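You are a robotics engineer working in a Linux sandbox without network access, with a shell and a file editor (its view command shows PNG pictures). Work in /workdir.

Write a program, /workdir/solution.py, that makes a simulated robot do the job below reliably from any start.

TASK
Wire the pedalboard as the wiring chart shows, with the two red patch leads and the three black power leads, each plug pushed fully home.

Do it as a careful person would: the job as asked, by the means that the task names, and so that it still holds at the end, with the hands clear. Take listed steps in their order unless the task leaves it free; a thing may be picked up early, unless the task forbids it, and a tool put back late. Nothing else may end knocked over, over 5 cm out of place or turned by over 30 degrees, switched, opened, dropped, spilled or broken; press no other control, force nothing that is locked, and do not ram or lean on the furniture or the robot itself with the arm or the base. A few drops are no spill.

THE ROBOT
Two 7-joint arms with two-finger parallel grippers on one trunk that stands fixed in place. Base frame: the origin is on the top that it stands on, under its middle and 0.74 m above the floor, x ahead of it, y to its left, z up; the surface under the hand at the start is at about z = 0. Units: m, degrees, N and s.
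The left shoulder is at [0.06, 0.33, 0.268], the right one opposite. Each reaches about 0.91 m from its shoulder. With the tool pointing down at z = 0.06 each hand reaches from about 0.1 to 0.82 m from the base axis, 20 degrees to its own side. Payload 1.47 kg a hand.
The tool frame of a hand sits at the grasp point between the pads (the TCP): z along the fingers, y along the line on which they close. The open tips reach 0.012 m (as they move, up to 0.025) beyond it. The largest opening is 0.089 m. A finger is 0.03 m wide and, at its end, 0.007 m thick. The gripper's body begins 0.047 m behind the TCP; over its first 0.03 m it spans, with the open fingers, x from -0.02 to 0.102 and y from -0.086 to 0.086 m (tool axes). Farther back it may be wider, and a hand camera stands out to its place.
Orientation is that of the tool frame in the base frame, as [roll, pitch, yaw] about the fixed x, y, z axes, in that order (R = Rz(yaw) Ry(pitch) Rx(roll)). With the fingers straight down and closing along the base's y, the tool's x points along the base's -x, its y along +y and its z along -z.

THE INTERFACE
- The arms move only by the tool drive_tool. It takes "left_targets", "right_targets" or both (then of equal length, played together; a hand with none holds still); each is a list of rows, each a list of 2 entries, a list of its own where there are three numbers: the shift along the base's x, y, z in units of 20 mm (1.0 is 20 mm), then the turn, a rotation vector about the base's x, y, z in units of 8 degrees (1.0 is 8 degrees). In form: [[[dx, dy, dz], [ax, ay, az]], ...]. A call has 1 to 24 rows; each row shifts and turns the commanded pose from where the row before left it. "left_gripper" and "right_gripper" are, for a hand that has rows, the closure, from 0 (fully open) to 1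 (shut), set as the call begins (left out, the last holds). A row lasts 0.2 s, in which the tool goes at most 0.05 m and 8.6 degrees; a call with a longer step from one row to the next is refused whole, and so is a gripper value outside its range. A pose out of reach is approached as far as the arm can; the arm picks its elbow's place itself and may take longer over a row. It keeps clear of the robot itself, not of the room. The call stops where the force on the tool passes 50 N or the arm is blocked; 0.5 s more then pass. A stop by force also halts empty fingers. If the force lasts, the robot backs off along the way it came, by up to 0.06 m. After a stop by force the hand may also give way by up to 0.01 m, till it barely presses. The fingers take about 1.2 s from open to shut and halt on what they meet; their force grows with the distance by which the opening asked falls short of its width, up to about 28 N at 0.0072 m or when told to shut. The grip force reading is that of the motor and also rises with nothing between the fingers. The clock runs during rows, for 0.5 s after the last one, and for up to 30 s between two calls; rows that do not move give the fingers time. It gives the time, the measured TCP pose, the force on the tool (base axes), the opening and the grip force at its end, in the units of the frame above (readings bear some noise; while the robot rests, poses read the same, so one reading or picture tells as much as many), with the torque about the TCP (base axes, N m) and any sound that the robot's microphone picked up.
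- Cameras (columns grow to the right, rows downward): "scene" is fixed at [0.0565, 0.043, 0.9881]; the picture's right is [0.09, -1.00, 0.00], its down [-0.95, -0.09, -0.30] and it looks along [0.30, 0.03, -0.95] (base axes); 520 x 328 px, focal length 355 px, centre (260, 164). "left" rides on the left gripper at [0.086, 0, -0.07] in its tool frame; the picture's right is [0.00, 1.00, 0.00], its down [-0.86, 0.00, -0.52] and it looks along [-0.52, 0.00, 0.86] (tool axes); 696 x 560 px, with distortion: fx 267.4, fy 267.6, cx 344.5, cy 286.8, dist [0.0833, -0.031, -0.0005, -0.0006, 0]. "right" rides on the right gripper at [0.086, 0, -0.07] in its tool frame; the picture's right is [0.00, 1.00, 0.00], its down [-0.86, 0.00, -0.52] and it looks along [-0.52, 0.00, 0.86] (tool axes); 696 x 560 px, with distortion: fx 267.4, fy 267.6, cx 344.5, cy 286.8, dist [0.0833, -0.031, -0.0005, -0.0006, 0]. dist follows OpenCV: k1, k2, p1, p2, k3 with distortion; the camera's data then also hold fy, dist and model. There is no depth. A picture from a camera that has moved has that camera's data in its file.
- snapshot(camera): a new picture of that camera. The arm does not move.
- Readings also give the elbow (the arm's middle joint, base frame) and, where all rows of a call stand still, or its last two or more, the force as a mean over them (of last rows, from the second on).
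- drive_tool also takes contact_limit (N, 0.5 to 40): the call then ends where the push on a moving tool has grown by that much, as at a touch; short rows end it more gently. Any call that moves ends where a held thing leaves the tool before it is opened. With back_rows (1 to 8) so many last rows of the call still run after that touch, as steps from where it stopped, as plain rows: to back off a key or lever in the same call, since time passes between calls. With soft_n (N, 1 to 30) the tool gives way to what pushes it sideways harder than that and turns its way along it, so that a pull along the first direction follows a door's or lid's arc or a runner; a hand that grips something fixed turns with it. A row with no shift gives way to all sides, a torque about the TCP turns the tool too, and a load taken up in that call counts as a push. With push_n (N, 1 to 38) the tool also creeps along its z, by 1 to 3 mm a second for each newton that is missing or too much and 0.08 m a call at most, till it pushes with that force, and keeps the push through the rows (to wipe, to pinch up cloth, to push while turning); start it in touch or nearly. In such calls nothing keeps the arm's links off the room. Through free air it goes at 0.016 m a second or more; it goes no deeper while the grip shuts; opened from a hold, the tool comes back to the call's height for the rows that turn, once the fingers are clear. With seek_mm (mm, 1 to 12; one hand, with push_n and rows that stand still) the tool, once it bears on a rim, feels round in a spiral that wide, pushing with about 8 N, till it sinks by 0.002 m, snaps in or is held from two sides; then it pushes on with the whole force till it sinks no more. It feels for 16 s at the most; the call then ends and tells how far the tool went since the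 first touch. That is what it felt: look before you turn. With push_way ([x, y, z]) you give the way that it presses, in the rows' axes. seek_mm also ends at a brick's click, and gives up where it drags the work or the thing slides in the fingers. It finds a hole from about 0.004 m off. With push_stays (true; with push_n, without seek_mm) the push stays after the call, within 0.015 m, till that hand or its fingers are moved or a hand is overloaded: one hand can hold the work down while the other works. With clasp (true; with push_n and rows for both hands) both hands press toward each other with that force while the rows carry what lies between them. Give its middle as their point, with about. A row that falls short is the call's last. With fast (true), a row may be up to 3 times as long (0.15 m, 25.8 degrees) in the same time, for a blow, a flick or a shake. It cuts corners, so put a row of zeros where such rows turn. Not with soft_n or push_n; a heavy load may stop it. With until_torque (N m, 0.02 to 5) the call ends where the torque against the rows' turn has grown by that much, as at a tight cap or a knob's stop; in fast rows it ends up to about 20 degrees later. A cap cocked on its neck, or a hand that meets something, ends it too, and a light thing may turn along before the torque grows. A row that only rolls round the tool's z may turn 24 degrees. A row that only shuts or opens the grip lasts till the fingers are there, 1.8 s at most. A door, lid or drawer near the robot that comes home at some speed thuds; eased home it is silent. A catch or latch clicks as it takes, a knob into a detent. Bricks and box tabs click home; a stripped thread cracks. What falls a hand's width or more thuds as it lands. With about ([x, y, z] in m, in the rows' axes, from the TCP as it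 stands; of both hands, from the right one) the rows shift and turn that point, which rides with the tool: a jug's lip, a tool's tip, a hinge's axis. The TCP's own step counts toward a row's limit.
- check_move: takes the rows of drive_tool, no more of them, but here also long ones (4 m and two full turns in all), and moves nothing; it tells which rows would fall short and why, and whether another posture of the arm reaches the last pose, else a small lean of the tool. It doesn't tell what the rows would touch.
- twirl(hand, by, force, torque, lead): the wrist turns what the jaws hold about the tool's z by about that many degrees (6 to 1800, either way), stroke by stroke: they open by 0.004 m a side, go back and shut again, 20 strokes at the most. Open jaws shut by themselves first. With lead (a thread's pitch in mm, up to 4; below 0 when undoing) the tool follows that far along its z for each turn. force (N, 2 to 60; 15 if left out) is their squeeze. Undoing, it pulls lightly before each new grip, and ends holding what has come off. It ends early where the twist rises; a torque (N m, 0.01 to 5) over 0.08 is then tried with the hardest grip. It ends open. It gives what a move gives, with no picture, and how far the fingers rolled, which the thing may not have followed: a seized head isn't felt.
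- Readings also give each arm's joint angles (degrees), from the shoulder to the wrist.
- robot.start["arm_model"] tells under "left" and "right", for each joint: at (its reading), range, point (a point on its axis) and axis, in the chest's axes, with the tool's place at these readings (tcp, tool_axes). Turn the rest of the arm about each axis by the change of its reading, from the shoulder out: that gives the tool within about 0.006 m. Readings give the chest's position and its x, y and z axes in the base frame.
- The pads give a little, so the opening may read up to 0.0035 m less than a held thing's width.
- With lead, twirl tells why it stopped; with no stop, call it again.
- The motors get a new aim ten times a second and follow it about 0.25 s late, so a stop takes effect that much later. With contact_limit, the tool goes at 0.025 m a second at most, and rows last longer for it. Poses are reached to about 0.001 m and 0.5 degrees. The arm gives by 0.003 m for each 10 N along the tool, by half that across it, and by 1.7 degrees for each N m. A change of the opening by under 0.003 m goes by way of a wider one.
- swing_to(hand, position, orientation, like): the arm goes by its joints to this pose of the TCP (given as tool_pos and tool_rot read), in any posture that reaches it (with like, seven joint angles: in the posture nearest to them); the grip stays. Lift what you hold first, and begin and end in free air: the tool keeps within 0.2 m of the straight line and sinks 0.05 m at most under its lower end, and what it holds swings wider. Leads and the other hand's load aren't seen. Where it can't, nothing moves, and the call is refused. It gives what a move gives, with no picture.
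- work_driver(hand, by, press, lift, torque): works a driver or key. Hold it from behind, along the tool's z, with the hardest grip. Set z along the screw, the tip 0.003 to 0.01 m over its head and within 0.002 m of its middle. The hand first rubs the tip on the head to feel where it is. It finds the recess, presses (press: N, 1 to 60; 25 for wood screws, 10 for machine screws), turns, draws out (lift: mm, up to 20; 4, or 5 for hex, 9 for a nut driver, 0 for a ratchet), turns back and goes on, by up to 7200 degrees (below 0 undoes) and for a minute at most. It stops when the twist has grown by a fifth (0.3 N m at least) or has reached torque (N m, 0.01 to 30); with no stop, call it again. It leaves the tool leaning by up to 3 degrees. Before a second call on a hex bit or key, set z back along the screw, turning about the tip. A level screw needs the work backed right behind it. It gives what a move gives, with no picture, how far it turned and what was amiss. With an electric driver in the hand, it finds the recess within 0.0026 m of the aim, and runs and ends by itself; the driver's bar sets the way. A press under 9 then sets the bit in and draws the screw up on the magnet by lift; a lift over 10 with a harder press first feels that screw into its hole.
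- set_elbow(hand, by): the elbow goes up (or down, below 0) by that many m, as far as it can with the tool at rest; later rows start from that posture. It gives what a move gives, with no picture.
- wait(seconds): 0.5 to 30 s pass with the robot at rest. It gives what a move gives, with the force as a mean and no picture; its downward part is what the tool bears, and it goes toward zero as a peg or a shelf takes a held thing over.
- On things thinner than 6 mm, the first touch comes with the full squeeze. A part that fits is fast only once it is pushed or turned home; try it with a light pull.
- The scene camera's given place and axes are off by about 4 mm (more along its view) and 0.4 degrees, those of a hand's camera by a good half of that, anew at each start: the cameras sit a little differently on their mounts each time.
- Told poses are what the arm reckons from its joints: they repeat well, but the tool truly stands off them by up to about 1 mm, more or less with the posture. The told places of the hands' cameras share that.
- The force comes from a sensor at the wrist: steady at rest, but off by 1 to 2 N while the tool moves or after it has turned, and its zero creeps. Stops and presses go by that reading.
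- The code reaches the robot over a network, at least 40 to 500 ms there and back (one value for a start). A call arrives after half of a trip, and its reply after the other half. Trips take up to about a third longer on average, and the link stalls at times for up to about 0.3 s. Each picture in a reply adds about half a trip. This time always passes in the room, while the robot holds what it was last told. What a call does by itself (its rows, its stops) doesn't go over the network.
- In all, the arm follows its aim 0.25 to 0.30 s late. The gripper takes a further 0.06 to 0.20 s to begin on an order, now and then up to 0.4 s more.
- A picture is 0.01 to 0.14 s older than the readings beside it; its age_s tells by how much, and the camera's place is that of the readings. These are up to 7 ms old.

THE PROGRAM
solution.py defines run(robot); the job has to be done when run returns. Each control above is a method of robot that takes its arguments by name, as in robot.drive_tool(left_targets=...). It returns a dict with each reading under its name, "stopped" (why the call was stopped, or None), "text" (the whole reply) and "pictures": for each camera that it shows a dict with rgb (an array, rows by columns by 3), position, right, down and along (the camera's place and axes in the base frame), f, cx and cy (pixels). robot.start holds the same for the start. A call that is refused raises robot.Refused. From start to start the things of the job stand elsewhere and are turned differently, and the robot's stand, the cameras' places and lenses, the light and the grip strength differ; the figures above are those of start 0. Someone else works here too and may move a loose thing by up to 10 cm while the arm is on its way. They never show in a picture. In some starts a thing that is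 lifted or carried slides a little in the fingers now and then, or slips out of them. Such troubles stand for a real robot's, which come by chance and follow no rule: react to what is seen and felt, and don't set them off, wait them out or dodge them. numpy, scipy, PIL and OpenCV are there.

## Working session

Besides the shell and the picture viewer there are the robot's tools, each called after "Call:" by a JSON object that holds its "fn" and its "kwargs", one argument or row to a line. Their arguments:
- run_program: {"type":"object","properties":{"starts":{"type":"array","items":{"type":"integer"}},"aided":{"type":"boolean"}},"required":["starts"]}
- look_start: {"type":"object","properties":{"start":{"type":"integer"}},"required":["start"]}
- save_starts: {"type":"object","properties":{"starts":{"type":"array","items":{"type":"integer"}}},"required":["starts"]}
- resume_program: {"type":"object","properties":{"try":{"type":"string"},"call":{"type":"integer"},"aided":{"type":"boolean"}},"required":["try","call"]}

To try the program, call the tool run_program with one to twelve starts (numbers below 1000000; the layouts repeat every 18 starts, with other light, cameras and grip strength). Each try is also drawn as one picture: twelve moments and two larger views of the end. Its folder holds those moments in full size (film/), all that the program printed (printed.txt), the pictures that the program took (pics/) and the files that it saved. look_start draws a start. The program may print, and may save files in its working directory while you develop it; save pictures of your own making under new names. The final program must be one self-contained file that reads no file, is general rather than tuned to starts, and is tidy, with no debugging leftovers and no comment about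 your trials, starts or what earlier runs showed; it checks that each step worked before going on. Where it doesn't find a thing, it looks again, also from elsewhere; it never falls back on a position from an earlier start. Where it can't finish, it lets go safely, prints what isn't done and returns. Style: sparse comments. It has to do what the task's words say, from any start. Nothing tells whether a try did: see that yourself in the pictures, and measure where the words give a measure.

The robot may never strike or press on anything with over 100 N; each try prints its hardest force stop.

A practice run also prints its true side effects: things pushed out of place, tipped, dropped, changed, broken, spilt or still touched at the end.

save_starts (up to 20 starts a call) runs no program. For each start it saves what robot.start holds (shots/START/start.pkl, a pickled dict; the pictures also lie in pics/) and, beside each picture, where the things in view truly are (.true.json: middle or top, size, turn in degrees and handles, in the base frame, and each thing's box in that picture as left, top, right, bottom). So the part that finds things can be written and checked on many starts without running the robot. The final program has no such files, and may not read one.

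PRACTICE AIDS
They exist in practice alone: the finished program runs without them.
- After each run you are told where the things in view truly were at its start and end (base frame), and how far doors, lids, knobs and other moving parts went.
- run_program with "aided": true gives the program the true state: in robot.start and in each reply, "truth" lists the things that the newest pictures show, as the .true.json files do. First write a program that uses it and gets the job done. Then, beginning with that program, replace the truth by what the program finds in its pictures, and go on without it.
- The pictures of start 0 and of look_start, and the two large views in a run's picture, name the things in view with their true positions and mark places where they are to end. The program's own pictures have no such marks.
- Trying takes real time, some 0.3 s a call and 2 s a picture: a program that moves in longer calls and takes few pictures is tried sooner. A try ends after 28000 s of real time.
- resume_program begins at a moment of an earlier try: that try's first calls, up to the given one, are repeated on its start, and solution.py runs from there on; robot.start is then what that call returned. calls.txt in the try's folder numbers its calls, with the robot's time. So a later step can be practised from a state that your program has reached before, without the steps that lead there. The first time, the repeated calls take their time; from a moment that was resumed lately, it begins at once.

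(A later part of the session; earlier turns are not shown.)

View /workdir/v/a.png

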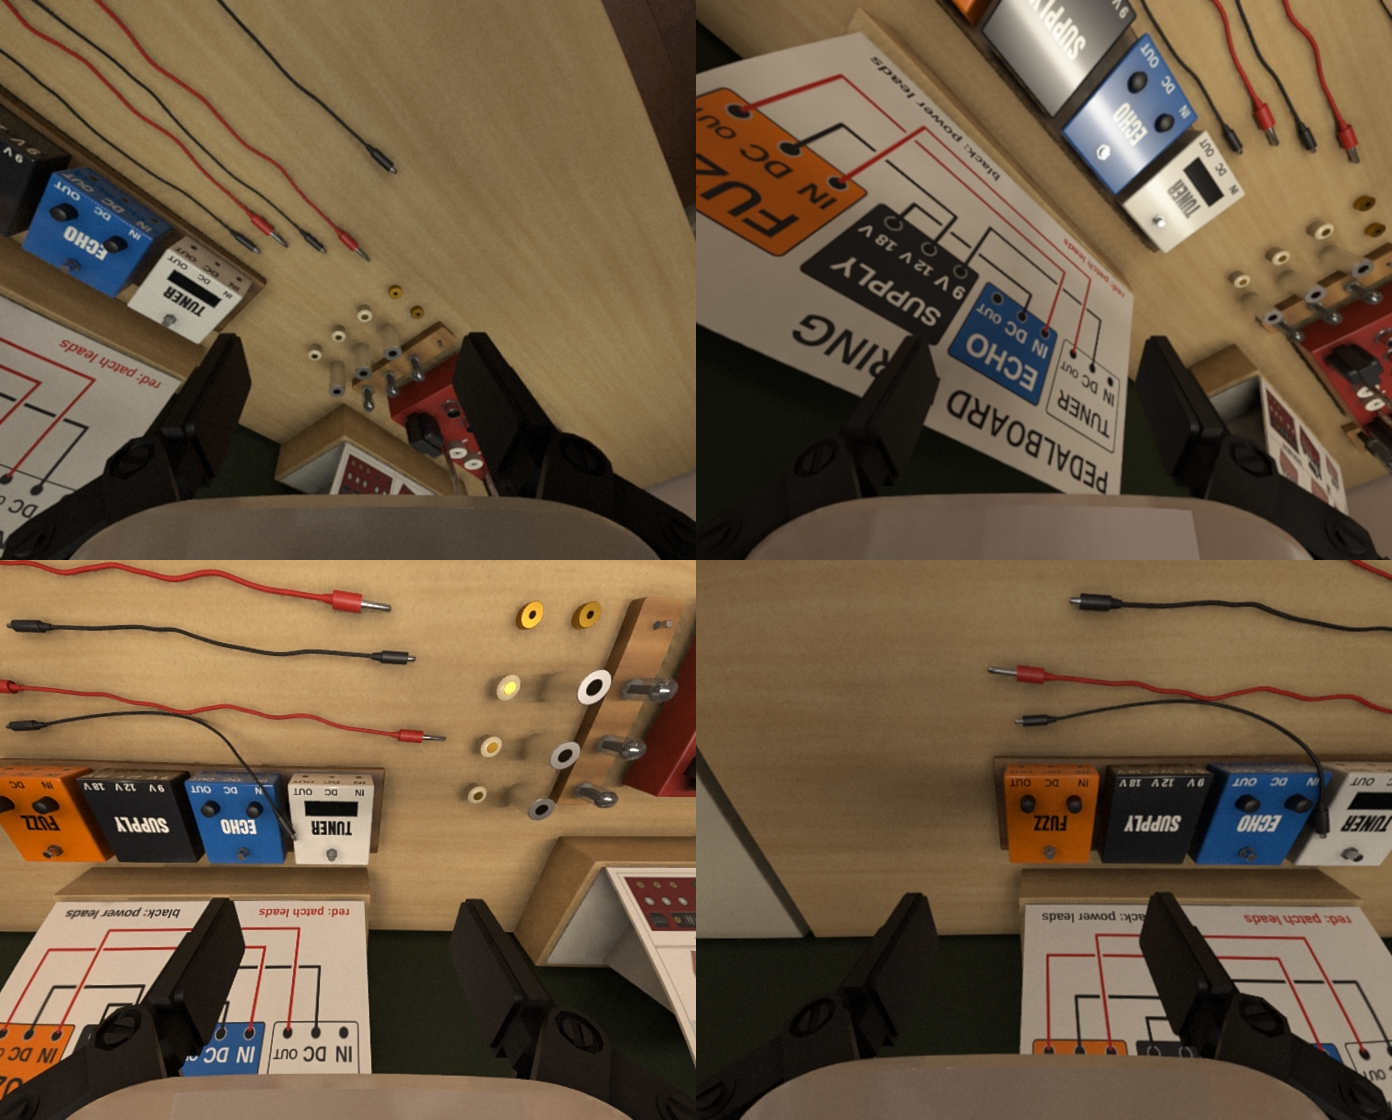

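```bash
cd /workdir; mkdir -p dev; cat > dev/base.py <<'E'
import numpy as np, cv2, pickle, time
from scipy.spatial.transform import Rotation as Rot

def rz(a): return Rot.from_euler('z',a,degrees=True).as_matrix()
def ry(a): return Rot.from_euler('y',a,degrees=True).as_matrix()
DOWN=np.diag([-1.,1,-1])
def tool(yaw=0,pitch=0): return rz(yaw)@ry(-pitch)@DOWN

class Bot:
    def __init__(s,robot):
        s.r=robot; s.last=robot.start; s.n=0
    def pose(s,h):
        return np.array(s.last[h+'_tool_pos']), Rot.from_euler('xyz',s.last[h+'_tool_rot'],degrees=True).as_matrix()
    def rows(s,h,p,R,step=0.04,turn=8):
        p0,R0=s.pose(h)
        d=np.array(p)-p0; w=Rot.from_matrix(R@R0.T).as_rotvec(degrees=True)
        n=int(max(1,np.ceil(np.linalg.norm(d)/step),np.ceil(np.linalg.norm(w)/turn)))
        return [[list(d/n/0.02),list(w/n/8)]]*n
    def move(s,h,p,R,grip=None,step=0.04,**k):
        rows=s.rows(h,p,R,step)
        while rows:
            a={h+'_targets':rows[:24]}; rows=rows[24:]
            if grip is not None: a[h+'_gripper']=grip
            t=time.time()
            s.last=s.r.drive_tool(**a,**k)
            print('move',h,np.round(p,4),'->',s.last[h+'_tool_pos'],s.last[h+'_tool_rot'],s.last['stopped'],'F',s.last[h+'_wrist_force'],'gap',s.last[h+'_finger_gap'],'t',s.last['time_s'],list(s.last['pictures']),round(time.time()-t,2))
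            if s.last['stopped']: break
        return s.last
    def snap(s,cam,name):
        t=time.time()
        r=s.r.snapshot(camera=cam)
        print('snap',name,round(time.time()-t,2),list(r.keys()) if s.n==0 else '')
        s.n+=1
        d=dict(r['pictures'][cam]); d['state']={k:v for k,v in s.last.items() if k not in('pictures','text','arm_model')}
        d['truth']=r.get('truth')
        pickle.dump(d,open(name+'.pkl','wb'))
        return d
E
cat dev/base.py > solution.py; cat >> solution.py <<'E'

def run(robot):
    b=Bot(robot)
    b.move('left',[0.3,0.35,0.33],tool())
    print(b.last['text'])
    b.move('right',[0.40,0.0,0.25],tool(0,20)); b.snap('right','chart')
    b.move('right',[0.33,0.0,0.25],tool(0,-10)); b.snap('right','over')
    b.move('right',[0.36,0.0,0.06],tool(0,15)); b.snap('right','front')
    b.move('right',[0.39,0.10,0.05],tool(0,15)); b.snap('right','frontL')
    b.move('right',[0.375,-0.08,0.05],tool(0,15)); b.snap('right','frontR')
    b.move('right',[0.375,-0.08,0.15],tool(0,0))
    b.move('right',[0.50,-0.08,0.15],tool(0,-20)); b.snap('right','top')
    b.move('right',[0.338,-0.232,0.15],tool(-90,0))
    b.move('right',[0.338,-0.27,0.04],tool(-90,0)); b.snap('right','plug1')
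    b.move('right',[0.338,-0.232,0.02],tool(-90,0)); b.snap('right','plug2')
    b.move('right',[0.338,-0.232,0.15],tool(-90,0))
    print(b.last['text'])
E
```

```text
(no output)
```

Call:
{"fn": "run_program", "kwargs": {
  "starts": [0],
  "aided": true
}}

```text
start 0: the program ran to its end; ended at 22 s after 20 calls; force stops 0; side effects: none; picture: runs/002_start0/film.png
truly, at the start (base frame, m): red patch lead middle [0.338, 0.01, 0.003]; patch plug middle [0.338, 0.252, 0.007], turned 7.0 degrees; patch plug middle [0.338, -0.232, 0.007], turned 174.0 degrees; red patch lead middle [0.24, 0.107, 0.003]; patch plug middle [0.21, 0.347, 0.007], turned 17.0 degrees; patch plug middle [0.268, -0.133, 0.007], turned 172.0 degrees; black power lead middle [0.367, 0.033, 0.002]; power plug middle [0.369, 0.22, 0.005], turned 179.0 degrees; power plug middle [0.365, -0.154, 0.005], turned 0.0 degrees; black power lead middle [0.297, -0.014, 0.002]; power plug middle [0.292, 0.173, 0.005], turned -179.0 degrees; power plug middle [0.303, -0.2, 0.005], turned 2.0 degrees; black power lead middle [0.196, -0.007, 0.002]; power plug middle [0.165, 0.177, 0.005], turned -171.0 degrees; power plug middle [0.23, -0.191, 0.005], turned 11.0 degrees; pedalboard middle [0.487, 0.014, 0.039], turned -96.0 degrees
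truly, at the end (base frame, m): red patch lead middle [0.338, 0.01, 0.003]; patch plug middle [0.338, 0.252, 0.007], turned 7.0 degrees; patch plug middle [0.338, -0.232, 0.007], turned 174.0 degrees; red patch lead middle [0.24, 0.107, 0.003]; patch plug middle [0.21, 0.347, 0.007], turned 17.0 degrees; patch plug middle [0.268, -0.133, 0.007], turned 172.0 degrees; black power lead middle [0.367, 0.033, 0.002]; power plug middle [0.369, 0.22, 0.005], turned 179.0 degrees; power plug middle [0.365, -0.154, 0.005], turned 0.0 degrees; black power lead middle [0.297, -0.014, 0.002]; power plug middle [0.292, 0.173, 0.005], turned -179.0 degrees; power plug middle [0.303, -0.2, 0.005], turned 2.0 degrees; black power lead middle [0.196, -0.007, 0.002]; power plug middle [0.165, 0.177, 0.005], turned -171.0 degrees; power plug middle [0.23, -0.191, 0.005], turned 11.0 degrees; pedalboard middle [0.487, 0.014, 0.039], turned -96.0 degrees
sition: [-0.0, -0.0, 0.268]
chest axes: [[1.0, 0.0, 0.0], [0.0, 1.0, 0.0], [0.0, 0.0, 1.0]]
move right [0.4  0.   0.25] -> [0.4001, -0.0005, 0.2494] [-179.8, 19.9, -179.8] None F [0.5, 0.5, -1.5] gap 0.0888 t 4.4 [] 1.18
snap chart 1.87 ['stopped', 'text', 'taken', 'truth', 'pictures']
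move right [0.33 0.   0.25] -> [0.33, 0.0004, 0.2511] [179.7, -9.5, -180.0] None F [0.3, 0.2, 0.9] gap 0.0888 t 6.0 [] 1.57
snap over 1.58 
move right [0.36 0.   0.06] -> [0.3602, 0.0001, 0.0599] [-179.6, 14.5, 179.6] None F [1.0, 0.6, -0.4] gap 0.0888 t 7.9 [] 1.56
snap front 1.58 
move right [0.39 0.1  0.05] -> [0.3903, 0.1001, 0.0487] [179.9, 14.9, -180.0] None F [0.4, 0.5, -0.8] gap 0.0888 t 9.3 [] 0.94
snap frontL 1.28 
move right [ 0.375 -0.08   0.05 ] -> [0.374, -0.0811, 0.0509] [179.6, 15.0, 180.0] None F [0.4, 0.4, -1.1] gap 0.0888 t 11.1 [] 1.28
snap frontR 1.46 
move right [ 0.375 -0.08   0.15 ] -> [0.375, -0.079, 0.1498] [-179.9, 0.3, -179.8] None F [0.3, 0.4, -0.8] gap 0.0888 t 12.5 [] 1.08
move right [ 0.5  -0.08  0.15] -> [0.5002, -0.0804, 0.1499] [-179.9, -20.0, -179.8] None F [-0.3, 0.1, 0.5] gap 0.0888 t 14.1 [] 1.16
snap top 1.36 
move right [ 0.338 -0.232  0.15 ] -> [0.3381, -0.2317, 0.1505] [179.8, 0.0, 89.9] None F [0.3, 1.3, -0.3] gap 0.0888 t 17.4 [] 1.9
move right [ 0.338 -0.27   0.04 ] -> [0.3382, -0.2702, 0.0401] [-179.6, 0.1, 89.9] None F [-0.1, 0.8, -0.6] gap 0.0888 t 18.6 [] 1.71
snap plug1 1.39 
move right [ 0.338 -0.232  0.02 ] -> [0.3382, -0.232, 0.0204] [179.7, 0.0, 89.9] None F [-0.3, 0.6, -0.4] gap 0.0888 t 19.9 [] 1.05
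snap plug2 1.25 
move right [ 0.338 -0.232  0.15 ] -> [0.3378, -0.232, 0.1495] [179.9, -0.2, 90.0] None F [-0.3, 0.8, -0.6] gap 0.0888 t 21.6 [] 1.19
time_s: 21.6
left_tool_pos: [0.3007, 0.3491, 0.3306]
left_tool_rot: [-180.0, 0.0, 180.0]
left_wrist_force: [0.6, 0.2, 0.0]
left_ft_torque: [-0.03, 0.08, 0.0]
left_finger_gap: 0.0888
left_grip_force: 0.0
left_joint angles: [47.9, -58.1, -28.7, 136.3, -24.3, 97.7, -151.7]
left_elbow: [-0.072, 0.5142, 0.4618]
right_tool_pos: [0.3378, -0.232, 0.1495]
right_tool_rot: [179.9, -0.2, 90.0]
right_wrist_force: [-0.3, 0.8, -0.6]
right_ft_torque: [-0.08, -0.04, 0.06]
right_finger_gap: 0.0888
right_grip_force: 0.0
right_joint angles: [44.2, -32.2, -25.2, 157.5, -16.2, 53.1, -57.7]
right_elbow: [-0.0072, -0.4271, 0.5409]
right joints allow a turn about the tool's z of: [290.0, -160.0]
chest position: [-0.0, -0.0, 0.268]
chest axes: [[1.0, -0.0001, 0.0], [0.0001, 1.0, 0.0], [0.0, 0.0, 1.0]]
```

```bash
cd /workdir; ls -R runs | head -60; cat runs/002_start0/calls.txt; head -c 1500 runs/002_start0/printed.txt; cat runs/002_start0/pics/*.json | head -c 1500
cat > dev/mont.py <<'E'
import sys,cv2,numpy as np,pickle
def load(f):
    if f.endswith('.pkl'): return cv2.cvtColor(pickle.load(open(f,'rb'))['rgb'],cv2.COLOR_RGB2BGR)
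    return cv2.imread(f)
def mont(ims,cols,out,scale=1):
    h=max(i.shape[0] for i in ims); w=max(i.shape[1] for i in ims)
    ims=[cv2.copyMakeBorder(i,0,h-i.shape[0],0,w-i.shape[1],cv2.BORDER_CONSTANT) for i in ims]
    while len(ims)%cols: ims.append(np.zeros_like(ims[0]))
    m=np.vstack([np.hstack(ims[r:r+cols]) for r in range(0,len(ims),cols)])
    if scale!=1: m=cv2.resize(m,None,fx=scale,fy=scale,interpolation=cv2.INTER_AREA if scale<1 else cv2.INTER_CUBIC)
    cv2.imwrite(out,m)
if __name__=='__main__':
    mont([load(f) for f in sys.argv[4:]],int(sys.argv[2]),sys.argv[1],float(sys.argv[3]))
E
cd runs/002_start0; python3 ../../dev/mont.py ../../v/a.png 2 1 chart.pkl over.pkl front.pkl frontL.pkl; python3 ../../dev/mont.py ../../v/b.png 2 1 frontR.pkl top.pkl plug1.pkl plug2.pkl
```

```text
runs:
002_start0

runs/002_start0:
calls.txt
chart.pkl
film
film.png
front.pkl
frontL.pkl
frontR.pkl
over.pkl
pics
plug1.pkl
plug2.pkl
printed.txt
solution.py
top.pkl

runs/002_start0/film:
00_0s.png
01_0s.png
02_6s.png
03_6s.png
04_6s.png
05_11s.png
06_11s.png
07_17s.png
08_17s.png
09_17s.png
10_22s.png
11_22s.png

runs/002_start0/pics:
000_left.json
000_left.png
000_right.json
000_right.png
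000_scene.json
000_scene.png
003_right.json
003_right.png
006_right.json
006_right.png
008_right.json
008_right.png
010_right.json
010_right.png
013_right.json
013_right.png
016_right.json
016_right.png
020_right.json
020_right.png
022_right.json
022_right.png
1 2.6 s drive_tool
2 4.4 s drive_tool
3 4.5 s snapshot
4 6.0 s drive_tool
5 6.1 s snapshot
6 7.9 s drive_tool
7 8.0 s snapshot
8 9.3 s drive_tool
9 9.4 s snapshot
10 11.1 s drive_tool
11 11.2 s snapshot
12 12.5 s drive_tool
13 14.1 s drive_tool
14 14.2 s snapshot
15 17.4 s drive_tool
16 18.6 s drive_tool
17 18.8 s snapshot
18 19.9 s drive_tool
19 20.0 s snapshot
20 21.6 s drive_tool
move left [0.3  0.35 0.33] -> [0.3009, 0.3488, 0.3309] [-180.0, 0.0, 180.0] None F [0.3, -0.2, 0.2] gap 0.0888 t 2.6 [] 1.54
time_s: 2.6
left_tool_pos: [0.3009, 0.3488, 0.3309]
left_tool_rot: [-180.0, 0.0, 180.0]
left_wrist_force: [0.3, -0.2, 0.2]
left_ft_torque: [0.04, 0.05, 0.0]
left_finger_gap: 0.0888
left_grip_force: 0.0
left_joint angles: [47.9, -58.1, -28.7, 136.2, -24.3, 97.7, -151.7]
left_elbow: [-0.0719, 0.5129, 0.4619]
right_tool_pos: [0.3547, -0.1657, 0.3681]
right_tool_rot: [179.9, 0.1, -179.7]
right_wrist_force: [0.3, 0.3, 0.0]
right_ft_torque: [-0.04, 0.04, 0.0]
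right_finger_gap: 0.0888
right_grip_force: 0.1
right_joint angles: [61.4, -29.9, -23.2, 119.1, -11.4, 88.7, -139.0]
right_elbow: [0.0278, -0.4311, 0.5459]
left joints allow a turn about the tool's z of: [90.0, -360.0]
chest position: [-0.0, -0.0, 0.268]
chest axes: [[1.0, 0.0, 0.0], [0.0, 1.0, 0.0], [0.0, 0.0, 1.0]]
move right [0.4  0.   0.25] -> [0.4001, -0.0005, 0.2494] [-179.8, 19.9, -179.8] None F [0.5, 0.5, -1.5] gap 0.0888 t 4.4 [] 1.18
snap chart 1.87 ['stopped', 'text', 'taken', 'truth', 'pictures']
move right [0.33 0.   0.25] -> [0.33, 0.0004, 0.2511] [179.7, -9.5, -180.0] None F [0.3, 0.2, 0.9] gap 0.0888 t 6.0 [] 1.57
snap over 1.58 
move right [0.36 0.   0.06] -> [0.3602, 0.0001, 0.0599] [-179.6, 14.5, 179.6] None F [1.0, 0.6, -0.4] gap 0.0888 t 7.9 [] 1.56
snap front 1.58 
move right [0.39 0.1  0.05] -> [0.3903, 0.1001, 0.0487] [179.9, 14.9, -180.0] None F [0.4, 0.5, -0.8] gap 0.0888 t 9.3 [{"position": [0.2736, 0.1564, 0.4049], "right": [-0.0002, 1.0, -0.0006], "down": [0.8561, 0.0006, 0.5169], "along": [0.5169, -0.0004, -0.8561], "f": 267.4, "cx": 344.5, "cy": 286.8, "fy": 267.6, "dist": [0.0833, -0.031, -0.0005, -0.0006, 0], "model": "radial", "age_s": 0.07}{"position": [0.2691, -0.1678, 0.4399], "right": [-0.0047, 1.0, 0.0006], "down": [0.8552, 0.0037, 0.5183], "along": [0.5183, 0.0029, -0.8552], "f": 267.4, "cx": 344.5, "cy": 286.8, "fy": 267.6, "dist": [0.0833, -0.031, -0.0005, -0.0006, 0], "model": "radial", "age_s": 0.087}{"position": [0.0565, 0.043, 0.9881], "right": [0.0891, -0.996, 0.0], "down": [-0.9509, -0.0851, -0.2974], "along": [0.2962, 0.0265, -0.9547], "f": 354.8, "cx": 260.0, "cy": 164.0, "age_s": 0.082}{"position": [0.2957, -0.0021, 0.2878], "right": [-0.0028, 1.0, -0.002], "down": [0.6279, 0.0033, 0.7783], "along": [0.7783, 0.001, -0.6279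], "f": 267.4, "cx": 344.5, "cy": 286.8, "fy": 267.6, "dist": [0.0833, -0.031, -0.0005, -0.0006, 0], "model": "radial", "age_s": 0.098}{"position": [0.2577, -0.0017, 0.3359], "right": [0.0014, 1.0, 0.0026], "down": [0.9301, -0.0022, 0.3674], "along": [0.3674, 0.0019, -0.9301], "f": 267.4, "cx": 344.5, "cy": 286.8, "fy": 267.6, "dist": [0.0833, -0.031, -0.0005, -0.0006, 0], "model": "radial", "age_s": 0.068}{"position": [0.2596, -0.0008, 0.1077], "right": [0.0078, 0.9999, -0.0075], "down": [0.6994, 0.0, 0.7147], "along": [0.7147, -0.0109, -0.6994], "f": 267.4, "cx": 344.5, "cy": 286.8, "fy": 267.6, "dist": [0
```

View /workdir/v/a.png

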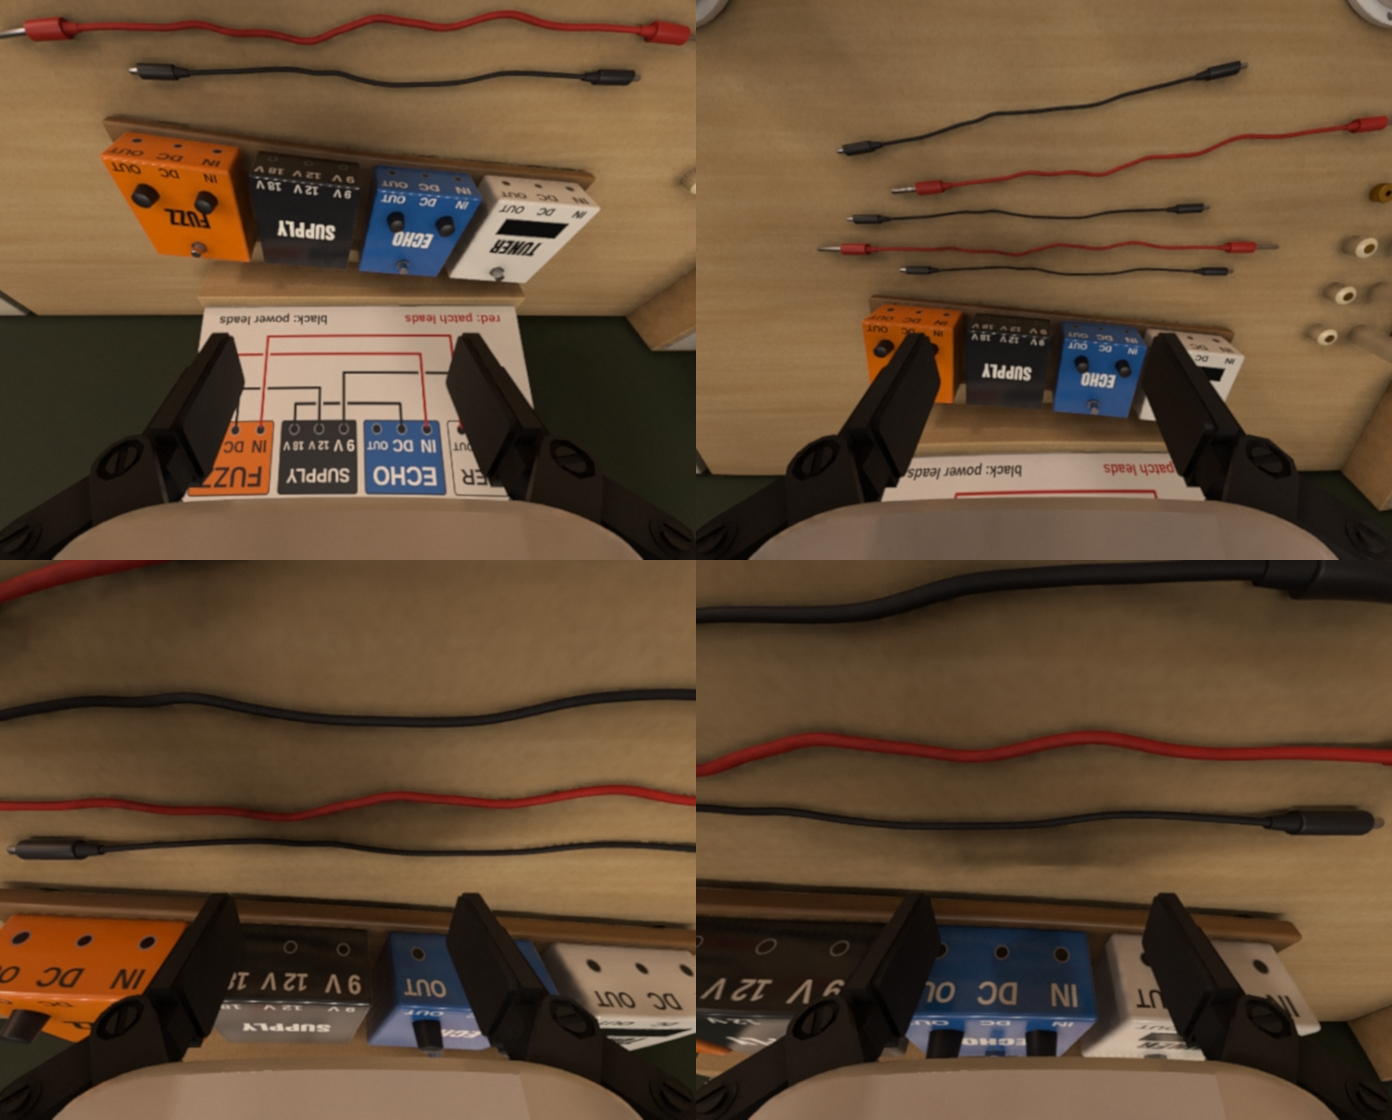

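View /workdir/v/b.png

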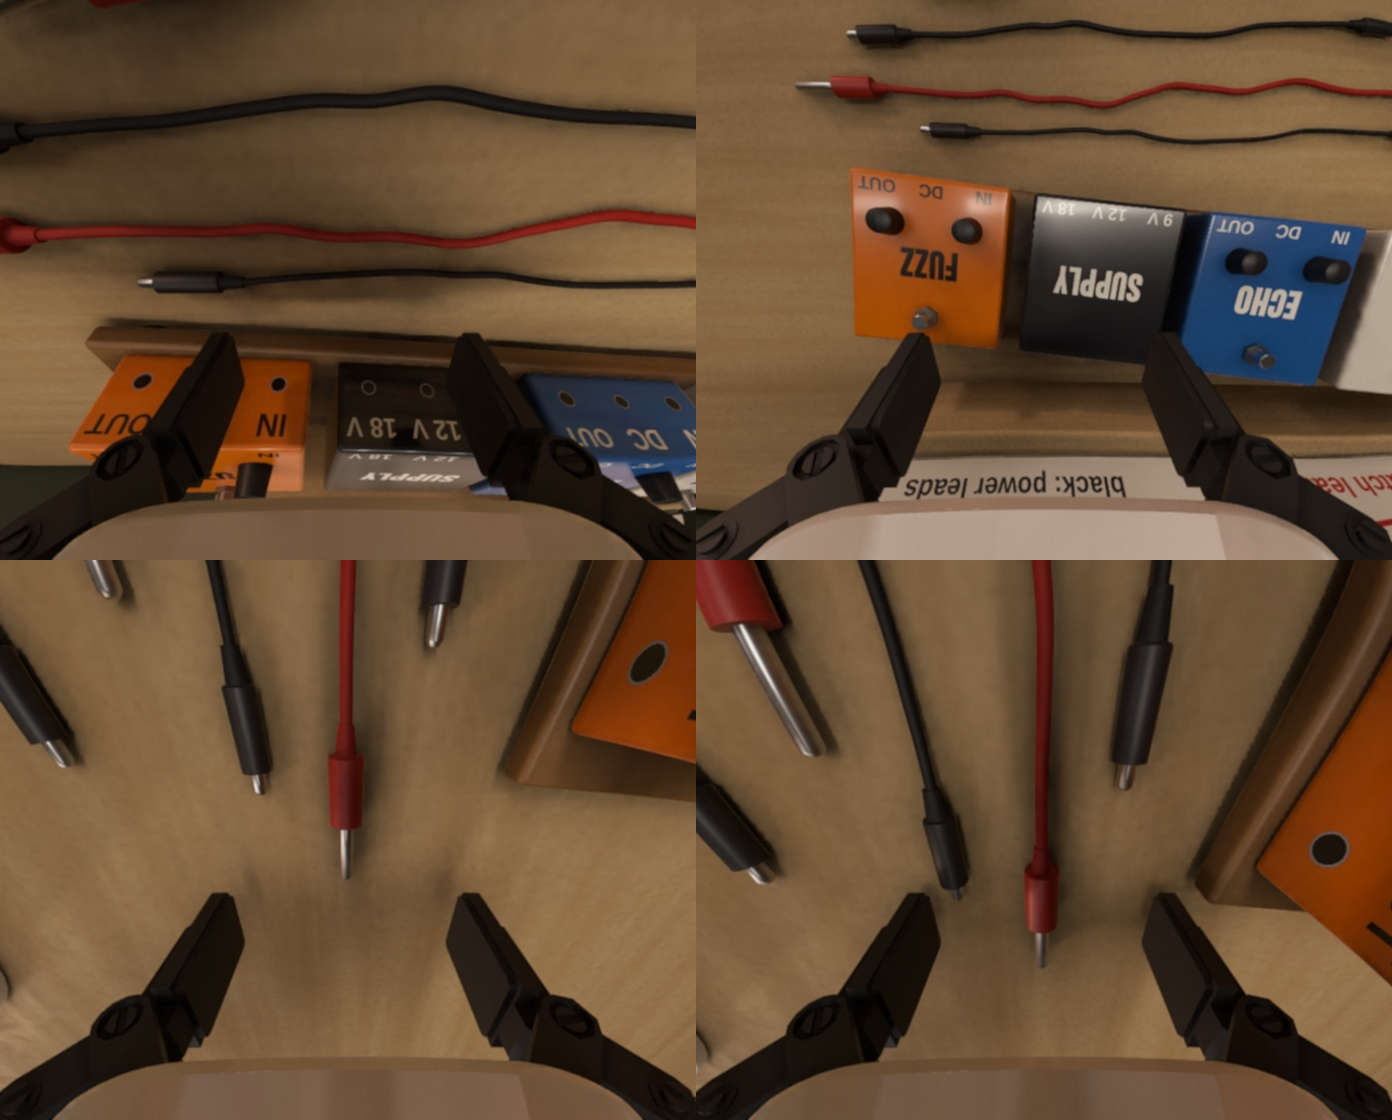

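```bash
cd /workdir; cat > dev/geo.py <<'E'
import numpy as np, cv2, pickle
def L(f): return pickle.load(open(f,'rb'))
def camR(p): return np.array([p['right'],p['down'],p['along']],float)
def K(p): return np.array([[p['f'],0,p['cx']],[0,p.get('fy',p['f']),p['cy']],[0,0,1.]])
def proj(p,X):
    X=np.asarray(X,float); c=(X-p['position'])@camR(p).T
    x=c[...,0]/c[...,2]; y=c[...,1]/c[...,2]
    k=p.get('dist',np.zeros(5)); r2=x*x+y*y
    g=1+k[0]*r2+k[1]*r2*r2+k[4]*r2**3
    xd=x*g+2*k[2]*x*y+k[3]*(r2+2*x*x); yd=y*g+k[2]*(r2+2*y*y)+2*k[3]*x*y
    uv=np.stack([p['f']*xd+p['cx'],p.get('fy',p['f'])*yd+p['cy']],-1)
    uv[(c[...,2]<0.01)|(r2>3.2)]=-1e4
    return uv
def ray(p,uv):
    u=cv2.undistortPointsIter(np.array(uv,float).reshape(-1,1,2),K(p),np.array(p.get('dist',np.zeros(5))),None,None,(3,50,1e-9)).reshape(-1,2)
    d=np.c_[u,np.ones(len(u))]@camR(p); return d/np.linalg.norm(d,axis=1)[:,None]
def tri(obs):
    A=np.zeros((3,3));b=np.zeros(3)
    for p,uv in obs:
        d=ray(p,uv)[0]; M=np.eye(3)-np.outer(d,d); A+=M; b+=M@p['position']
    X=np.linalg.solve(A,b)
    return X,[np.round(proj(p,X[None])[0]-uv,1) for p,uv in obs]
def ortho(p,o,eu,ev,w,h,res):
    u,v=np.meshgrid(np.arange(w)*res,np.arange(h)*res)
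    X=np.array(o)+u[...,None]*np.array(eu)+v[...,None]*np.array(ev)
    uv=proj(p,X).astype(np.float32)
    return cv2.remap(p['rgb'],uv[...,0],uv[...,1],cv2.INTER_CUBIC)
def save(f,im): cv2.imwrite(f,cv2.cvtColor(im,cv2.COLOR_RGB2BGR) if im.ndim==3 else im)
E
cat > /tmp/a.py <<'E'
import sys; sys.path.insert(0,'/workdir/dev')
from geo import *
D='/workdir/runs/002_start0/'
P={n:L(D+n+'.pkl') for n in 'chart over front frontL frontR top plug1 plug2'.split()}
print(tri([(P['front'],(20,378)),(P['frontR'],(142,381)),(P['plug1'],(647,103)),(P['plug2'],(633,289)),(P['chart'],(137,141))]))
print(tri([(P['front'],(147,382)),(P['frontR'],(278,384)),(P['chart'],(217,151))]))
print(tri([(P['front'],(343,389)),(P['frontL'],(144,388)),(P['chart'],(343,166))]))
print(tri([(P['front'],(416,392)),(P['frontL'],(246,389)),(P['frontR'],(567,399)),(P['chart'],(391,172))]))
print(tri([(P['front'],(686,410)),(P['frontL'],(565,407)),(P['chart'],(566,190))]))
print('corner fuzz top', tri([(P['top'],(155,169)),(P['chart'],(101,154)),(P['frontR'],(70,449))]))
print('corner fuzz back', tri([(P['top'],(158,335)),(P['chart'],(160,254))]))
print('board corner', tri([(P['plug1'],(503,213)),(P['plug2'],(501,325)),(P['frontR'],(86,343))]))
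print('chart BL', tri([(P['chart'],(205,307)),(P['over'],(218,451))]))
print(P['top']['truth'][-3:])
# plugs
a=ortho(P['plug1'],[0.38,-0.12,0.007],[-1,0,0],[0,-1,0],500,800,0.0002)
b=ortho(P['plug2'],[0.38,-0.12,0.007],[-1,0,0],[0,-1,0],500,800,0.0002)
c=ortho(P['top'],[0.38,-0.12,0.007],[-1,0,0],[0,-1,0],500,800,0.0002)
im=np.hstack([a,b,c])
for y in range(0,800,50): cv2.line(im,(0,y),(20,y),(255,255,0)); cv2.line(im,(500,y),(520,y),(255,255,0))
save('/workdir/v/a.png',im)
E
python3 /tmp/a.py
```

```text
(array([ 0.40687116, -0.18333344,  0.0350629 ]), [array([0.9, 0. ]), array([0.3, 0.5]), array([-1.7,  0.1]), array([-0. ,  2.4]), array([ 0.2, -0.3])])
(array([ 0.41372509, -0.11777345,  0.03483889]), [array([0. , 0.2]), array([-0.3, -0.1]), array([ 0.2, -0.1])])
(array([ 0.42593264, -0.00338412,  0.03484788]), [array([0.3, 0.1]), array([-1.1, -0.9]), array([0.3, 0.5])])
(array([0.43250948, 0.04425185, 0.03379511]), [array([1.5, 0.8]), array([-2.7, -0.6]), array([-1.8, -1.2]), array([0.9, 0.7])])
(array([0.45268391, 0.2237716 , 0.03421143]), [array([-1.1,  0.7]), array([-3.2, -1.2]), array([ 2.5, -0.7])])
corner fuzz top (array([ 0.40652909, -0.19844354,  0.06372846]), [array([ 1.7, -0.6]), array([-0.3,  1.6]), array([-0.9, -1.3])])
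corner fuzz back (array([ 0.51572582, -0.21117314,  0.06388435]), [array([1.7, 0.2]), array([-1. ,  0.1])])
board corner (array([ 0.3929696 , -0.21070014,  0.01873732]), [array([ 4.5, -6.2]), array([1.3, 8.4]), array([ 1.3, -4.1])])
chart BL (array([ 0.46830618, -0.10735261,  0.17043005]), [array([1. , 1.7]), array([-0.5, -1.8])])
[{'name': 'power plug', 'centre': [0.165, 0.177, 0.005], 'size': [0.011, 0.011, 0.048], 'yaw': -171.0, 'tilt': 90, 'foot_top_z': [-0.001, 0.012]}, {'name': 'power plug', 'centre': [0.23, -0.191, 0.005], 'size': [0.011, 0.011, 0.048], 'yaw': 11.0, 'tilt': 90, 'foot_top_z': [-0.001, 0.012]}, {'name': 'pedalboard', 'centre': [0.487, 0.014, 0.039], 'size': [0.48, 0.128, 0.078], 'yaw': -96.0, 'tilt': 0, 'foot_top_z': [0.0, 0.078]}]
```

View /workdir/v/a.png

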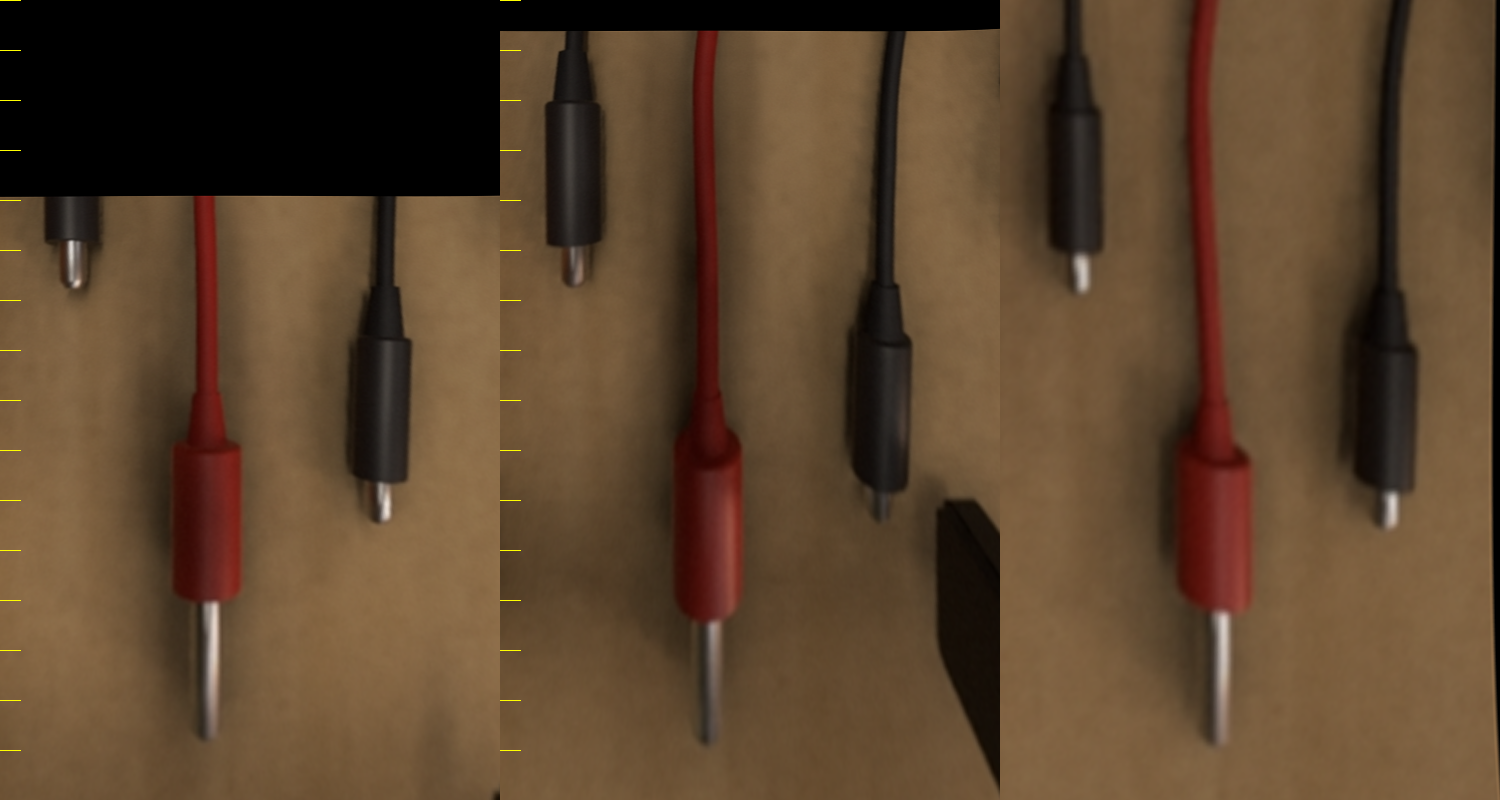

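```bash
cd /workdir; cat dev/base.py > solution.py; cat >> solution.py <<'E'

def run(robot):
    b=Bot(robot)
    h='right'
    b.move('left',[0.3,0.35,0.33],tool())
    b.move(h,[0.3,-0.3,0.04],tool(-90))
    for g in [0,0.3,0.5,0.6,0.7,0.8,0.87,1.0]:
        b.move(h,[0.3,-0.3,0.034],tool(-90),grip=g)
        b.move(h,[0.3,-0.3,0.034],tool(-90),grip=g)
        if g in (0.6,0.87,1.0): b.snap(h,'g%d'%(g*100))
        print('G',g)
        b.move(h,[0.3,-0.3,0.005],tool(-90),step=0.002,contact_limit=3)
        b.move(h,[0.3,-0.3,0.034],tool(-90))
    b.move(h,[0.3,-0.3,0.06],tool(-90),grip=0.65)
    b.move(h,[0.338,-0.221,0.06],tool(-90))
    b.move(h,[0.338,-0.221,0.0265],tool(-90),step=0.01,contact_limit=5)
    b.snap(h,'pre')
    b.move(h,[0.338,-0.221,0.0265],tool(-90),grip=1)
    print(b.last['text'])
    b.snap(h,'held0')
    b.move(h,[0.338,-0.221,0.08],tool(-90))
    b.snap(h,'held1')
    J=np.array([0.4069,-0.1833,0.035]); n=rz(-6.4)@[1,0,0]
    T=J+[0,0,0.0195]
    b.move(h,T-n*0.060+[0,0,0.02],tool(-6.4))
    b.move(h,T-n*0.056,tool(-6.4))
    b.snap(h,'held2'); b.snap('scene','s2')
    for d in np.arange(0.053,0.010,-0.003):
        r=b.move(h,T-n*d,tool(-6.4),contact_limit=15)
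        print(round(d,4),r['right_ft_torque'],[l for l in r['text'].split('\n') if not l.startswith(('left','right','chest','time'))])
        if r['stopped']: break
    b.snap(h,'held3')
    p,R=b.pose(h)
    b.move(h,p,R,grip=0.72)
    b.snap(h,'held4')
    b.move(h,p+[0,0,0.1],R)
    b.snap(h,'held5')
E
```

```text
(no output)
```

Call:
{"fn": "run_program", "kwargs": {
  "starts": [0],
  "aided": true
}}

```text
start 0: the program ran to its end; ended at 76 s after 69 calls; force stops 0; side effects: none; picture: runs/003_start0/film.png
truly, at the start (base frame, m): red patch lead middle [0.338, 0.01, 0.003]; patch plug middle [0.338, 0.252, 0.007], turned 7.0 degrees; patch plug middle [0.338, -0.232, 0.007], turned 174.0 degrees; red patch lead middle [0.24, 0.107, 0.003]; patch plug middle [0.21, 0.347, 0.007], turned 17.0 degrees; patch plug middle [0.268, -0.133, 0.007], turned 172.0 degrees; black power lead middle [0.367, 0.033, 0.002]; power plug middle [0.369, 0.22, 0.005], turned 179.0 degrees; power plug middle [0.365, -0.154, 0.005], turned 0.0 degrees; black power lead middle [0.297, -0.014, 0.002]; power plug middle [0.292, 0.173, 0.005], turned -179.0 degrees; power plug middle [0.303, -0.2, 0.005], turned 2.0 degrees; black power lead middle [0.196, -0.007, 0.002]; power plug middle [0.165, 0.177, 0.005], turned -171.0 degrees; power plug middle [0.23, -0.191, 0.005], turned 11.0 degrees; pedalboard middle [0.487, 0.014, 0.039], turned -96.0 degrees
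truly, at the end (base frame, m): red patch lead middle [0.313, -0.008, 0.011]; patch plug middle [0.336, 0.227, 0.007], turned -14.0 degrees; patch plug middle [0.41, -0.185, 0.034], turned -86.0 degrees; red patch lead middle [0.24, 0.107, 0.003]; patch plug middle [0.21, 0.347, 0.007], turned 17.0 degrees; patch plug middle [0.268, -0.133, 0.007], turned 172.0 degrees; black power lead middle [0.367, 0.033, 0.002]; power plug middle [0.369, 0.22, 0.005], turned 179.0 degrees; power plug middle [0.365, -0.154, 0.005], turned 0.0 degrees; black power lead middle [0.297, -0.014, 0.002]; power plug middle [0.291, 0.173, 0.006], turned 179.0 degrees; power plug middle [0.302, -0.2, 0.006], turned 5.0 degrees; black power lead middle [0.196, -0.007, 0.002]; power plug middle [0.165, 0.177, 0.005], turned -171.0 degrees; power plug middle [0.23, -0.191, 0.005], turned 11.0 degrees; pedalboard middle [0.491, 0.013, 0.039], turned -95.0 degrees
 []
move right [ 0.3602 -0.1781  0.0545] -> [0.3601, -0.1779, 0.0542] [-179.7, 0.0, 173.5] None F [0.1, -0.7, 0.2] gap 0.0141 t 61.7 [] 1.09
0.047 [0.11, 0.01, 0.0] []
move right [ 0.3632 -0.1784  0.0545] -> [0.3634, -0.1786, 0.0553] [179.8, -0.1, 173.5] None F [-0.5, 0.8, -0.5] gap 0.0141 t 62.5 [] 1.24
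0.044 [-0.05, 0.05, -0.01] []
move right [ 0.3662 -0.1787  0.0545] -> [0.3662, -0.1783, 0.0538] [179.8, 0.1, 174.0] None F [-0.6, 2.0, -1.2] gap 0.0141 t 63.6 [] 1.69
0.041 [0.14, 0.06, 0.09] []
move right [ 0.3691 -0.1791  0.0545] -> [0.3681, -0.1783, 0.0537] [-179.6, -0.1, 173.8] None F [-1.6, 3.5, -1.6] gap 0.0141 t 64.4 [] 1.72
0.038 [0.07, 0.04, 0.12] []
move right [ 0.3721 -0.1794  0.0545] -> [0.3709, -0.1786, 0.0542] [179.7, -0.2, 173.7] None F [-2.8, 5.5, -3.9] gap 0.0141 t 65.3 [] 2.38
0.035 [0.11, 0.14, 0.18] []
move right [ 0.3751 -0.1797  0.0545] -> [0.3738, -0.1792, 0.054] [-180.0, -0.3, 174.0] None F [-4.8, 7.6, -4.2] gap 0.0141 t 66.1 [] 1.96
0.032 [0.18, 0.21, 0.3] []
move right [ 0.3781 -0.1801  0.0545] -> [0.3782, -0.1793, 0.0538] [-179.9, 0.1, 173.5] None F [-3.2, 9.4, -5.1] gap 0.0141 t 67.0 [] 1.68
0.029 [0.19, 0.31, 0.34] []
move right [ 0.3811 -0.1804  0.0545] -> [0.3798, -0.18, 0.054] [179.8, -0.2, 174.2] None F [-6.0, 11.2, -6.1] gap 0.0141 t 67.8 [] 1.99
0.026 [0.27, 0.28, 0.39] []
move right [ 0.384  -0.1807  0.0545] -> [0.3835, -0.1805, 0.0545] [-179.9, 0.0, 173.3] None F [-5.7, 11.3, -6.5] gap 0.0141 t 68.6 [] 1.71
0.023 [0.25, 0.39, 0.42] []
move right [ 0.387  -0.1811  0.0545] -> [0.3855, -0.1813, 0.0545] [179.8, 0.2, 173.9] None F [-9.5, 10.5, -4.1] gap 0.0141 t 69.5 [] 1.54
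0.02 [0.21, 0.26, 0.34] []
move right [ 0.39   -0.1814  0.0545] -> [0.3897, -0.1818, 0.0548] [-179.8, -0.1, 173.5] None F [-11.9, 9.2, -2.6] gap 0.0141 t 70.3 [] 3.04
0.017 [0.15, 0.16, 0.33] []
move right [ 0.393  -0.1817  0.0545] -> [0.3927, -0.1819, 0.0548] [-179.7, -0.1, 173.5] None F [-12.1, 8.5, -1.8] gap 0.0141 t 71.1 [] 1.64
0.014 [0.21, 0.17, 0.3] []
move right [ 0.396  -0.1821  0.0545] -> [0.3965, -0.1823, 0.0544] [-179.9, 0.2, 173.4] None F [-11.5, 7.6, -0.7] gap 0.0141 t 72.0 [] 1.71
0.011 [0.23, 0.15, 0.27] ['heard: snap']
snap held3 1.79 
move right [ 0.3965 -0.1823  0.0544] -> [0.3982, -0.1831, 0.0541] [-179.9, 0.5, 173.6] None F [-0.6, -0.1, 0.0] gap 0.0243 t 74.0 [] 2.8
snap held4 1.51 
move right [ 0.3965 -0.1823  0.1544] -> [0.4017, -0.1842, 0.1569] [179.6, 0.7, 172.2] None F [0.3, -0.2, 0.0] gap 0.0243 t 75.4 [] 1.31
snap held5 1.92
```

```bash
cd /workdir/runs/003_start0; cut -c1-200 printed.txt | grep -A1 '^G' | grep -v '^--'; grep -A32 'snap pre' printed.txt | cut -c1-200; python3 ../../dev/mont.py ../../v/a.png 3 0.75 pre.pkl held0.pkl held1.pkl held2.pkl held3.pkl held4.pkl held5.pkl g100.pkl s2.pkl
```

```text
G 0
move right [ 0.3   -0.3    0.005] -> [0.3004, -0.3002, 0.0128] [-180.0, 0.2, 90.2] stopped in row 14 (right hand): the force on the tool changed by as much as was asked; the commanded pose now lies on
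G 0.3
move right [ 0.3   -0.3    0.005] -> [0.3005, -0.2998, 0.021] [180.0, 0.2, 90.2] stopped in row 9 (right hand): the force on the tool changed by as much as was asked; the commanded pose now lies on th
G 0.5
move right [ 0.3   -0.3    0.005] -> [0.3, -0.3004, 0.0241] [-179.8, 0.1, 89.9] stopped in row 7 (right hand): the force on the tool changed by as much as was asked; the commanded pose now lies on the
G 0.6
move right [ 0.3   -0.3    0.005] -> [0.3003, -0.3003, 0.0247] [-179.8, 0.1, 89.9] stopped in row 7 (right hand): the force on the tool changed by as much as was asked; the commanded pose now lies on 
G 0.7
move right [ 0.3   -0.3    0.005] -> [0.3004, -0.3002, 0.0254] [-179.9, 0.1, 89.9] stopped in row 7 (right hand): the force on the tool changed by as much as was asked; the commanded pose now lies on 
G 0.8
move right [ 0.3   -0.3    0.005] -> [0.3001, -0.3004, 0.0256] [-179.8, -0.1, 90.2] stopped in row 6 (right hand): the force on the tool changed by as much as was asked; the commanded pose now lies on
G 0.87
move right [ 0.3   -0.3    0.005] -> [0.2999, -0.3001, 0.0254] [179.9, 0.1, 90.2] stopped in row 7 (right hand): the force on the tool changed by as much as was asked; the commanded pose now lies on t
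G 1.0
move right [ 0.3   -0.3    0.005] -> [0.2996, -0.3002, 0.0246] [-179.8, -0.2, 90.1] stopped in row 7 (right hand): the force on the tool changed by as much as was asked; the commanded pose now lies on
snap pre 1.37 
move right [ 0.338  -0.221   0.0265] -> [0.338, -0.2206, 0.0268] [179.8, 0.0, 90.0] None F [0.6, 0.0, 0.1] gap 0.0141 t 53.8 [] 1.49
time_s: 53.8
left_tool_pos: [0.3001, 0.3493, 0.33]
left_tool_rot: [-180.0, 0.0, 180.0]
left_wrist_force: [0.6, 0.3, 0.1]
left_ft_torque: [-0.05, 0.09, 0.0]
left_finger_gap: 0.0888
left_grip_force: 0.0
left_joint angles: [47.8, -58.3, -28.7, 136.4, -24.4, 97.7, -151.7]
left_elbow: [-0.0723, 0.5141, 0.4609]
right_tool_pos: [0.338, -0.2206, 0.0268]
right_tool_rot: [179.8, 0.0, 90.0]
right_wrist_force: [0.6, 0.0, 0.1]
right_ft_torque: [0.01, 0.09, -0.01]
right_finger_gap: 0.0141
right_grip_force: 27.9
right_joint angles: [38.4, -5.4, -18.1, 163.9, -4.7, 21.1, -65.1]
right_elbow: [0.0869, -0.329, 0.564]
right joints allow a turn about the tool's z of: [240.0, -110.0]
chest position: [-0.0, -0.0, 0.268]
chest axes: [[1.0, 0.0, 0.0], [0.0, 1.0, 0.0], [0.0, 0.0, 1.0]]
snap held0 1.54 
move right [ 0.338 -0.221  0.08 ] -> [0.3383, -0.2211, 0.0801] [179.8, 0.0, 90.0] None F [0.8, 0.0, -0.1] gap 0.0141 t 55.0 [] 2.28
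snap held1 1.87 
move right [ 0.3473 -0.1766  0.0745] -> [0.347, -0.1766, 0.0742] [-179.7, 0.1, 173.7] None F [0.7, -0.6, -0.1] gap 0.0141 t 58.0 [] 5.51
move right [ 0.3512 -0.1771  0.0545] -> [0.3514, -0.1776, 0.0548] [-179.7, 0.0, 173.5] None F [0.2, -0.4, 0.2] gap 0.0141 t 58.8 [] 1.75
snap held2 1.75 
snap s2 1.0 
move right [ 0.3542 -0.1774  0.0545] -> [0.3541, -0.1773, 0.0545] [179.8, 0.0, 173.5] None F [0.2, 0.0, -0.7] gap 0.0141 t 60.0 [] 1.38
0.053 [0.0, 0.03, -0.01] []
move right [ 0.3572 -0.1777  0.0545] -> [0.3569, -0.1782, 0.0542] [179.8, -0.1, 173.5] None F [0.0, 0.2, -0.3] gap 0.0141 t 60.9 [] 1.08
0.05 [-0.02, -0.01, 0.0] []
```

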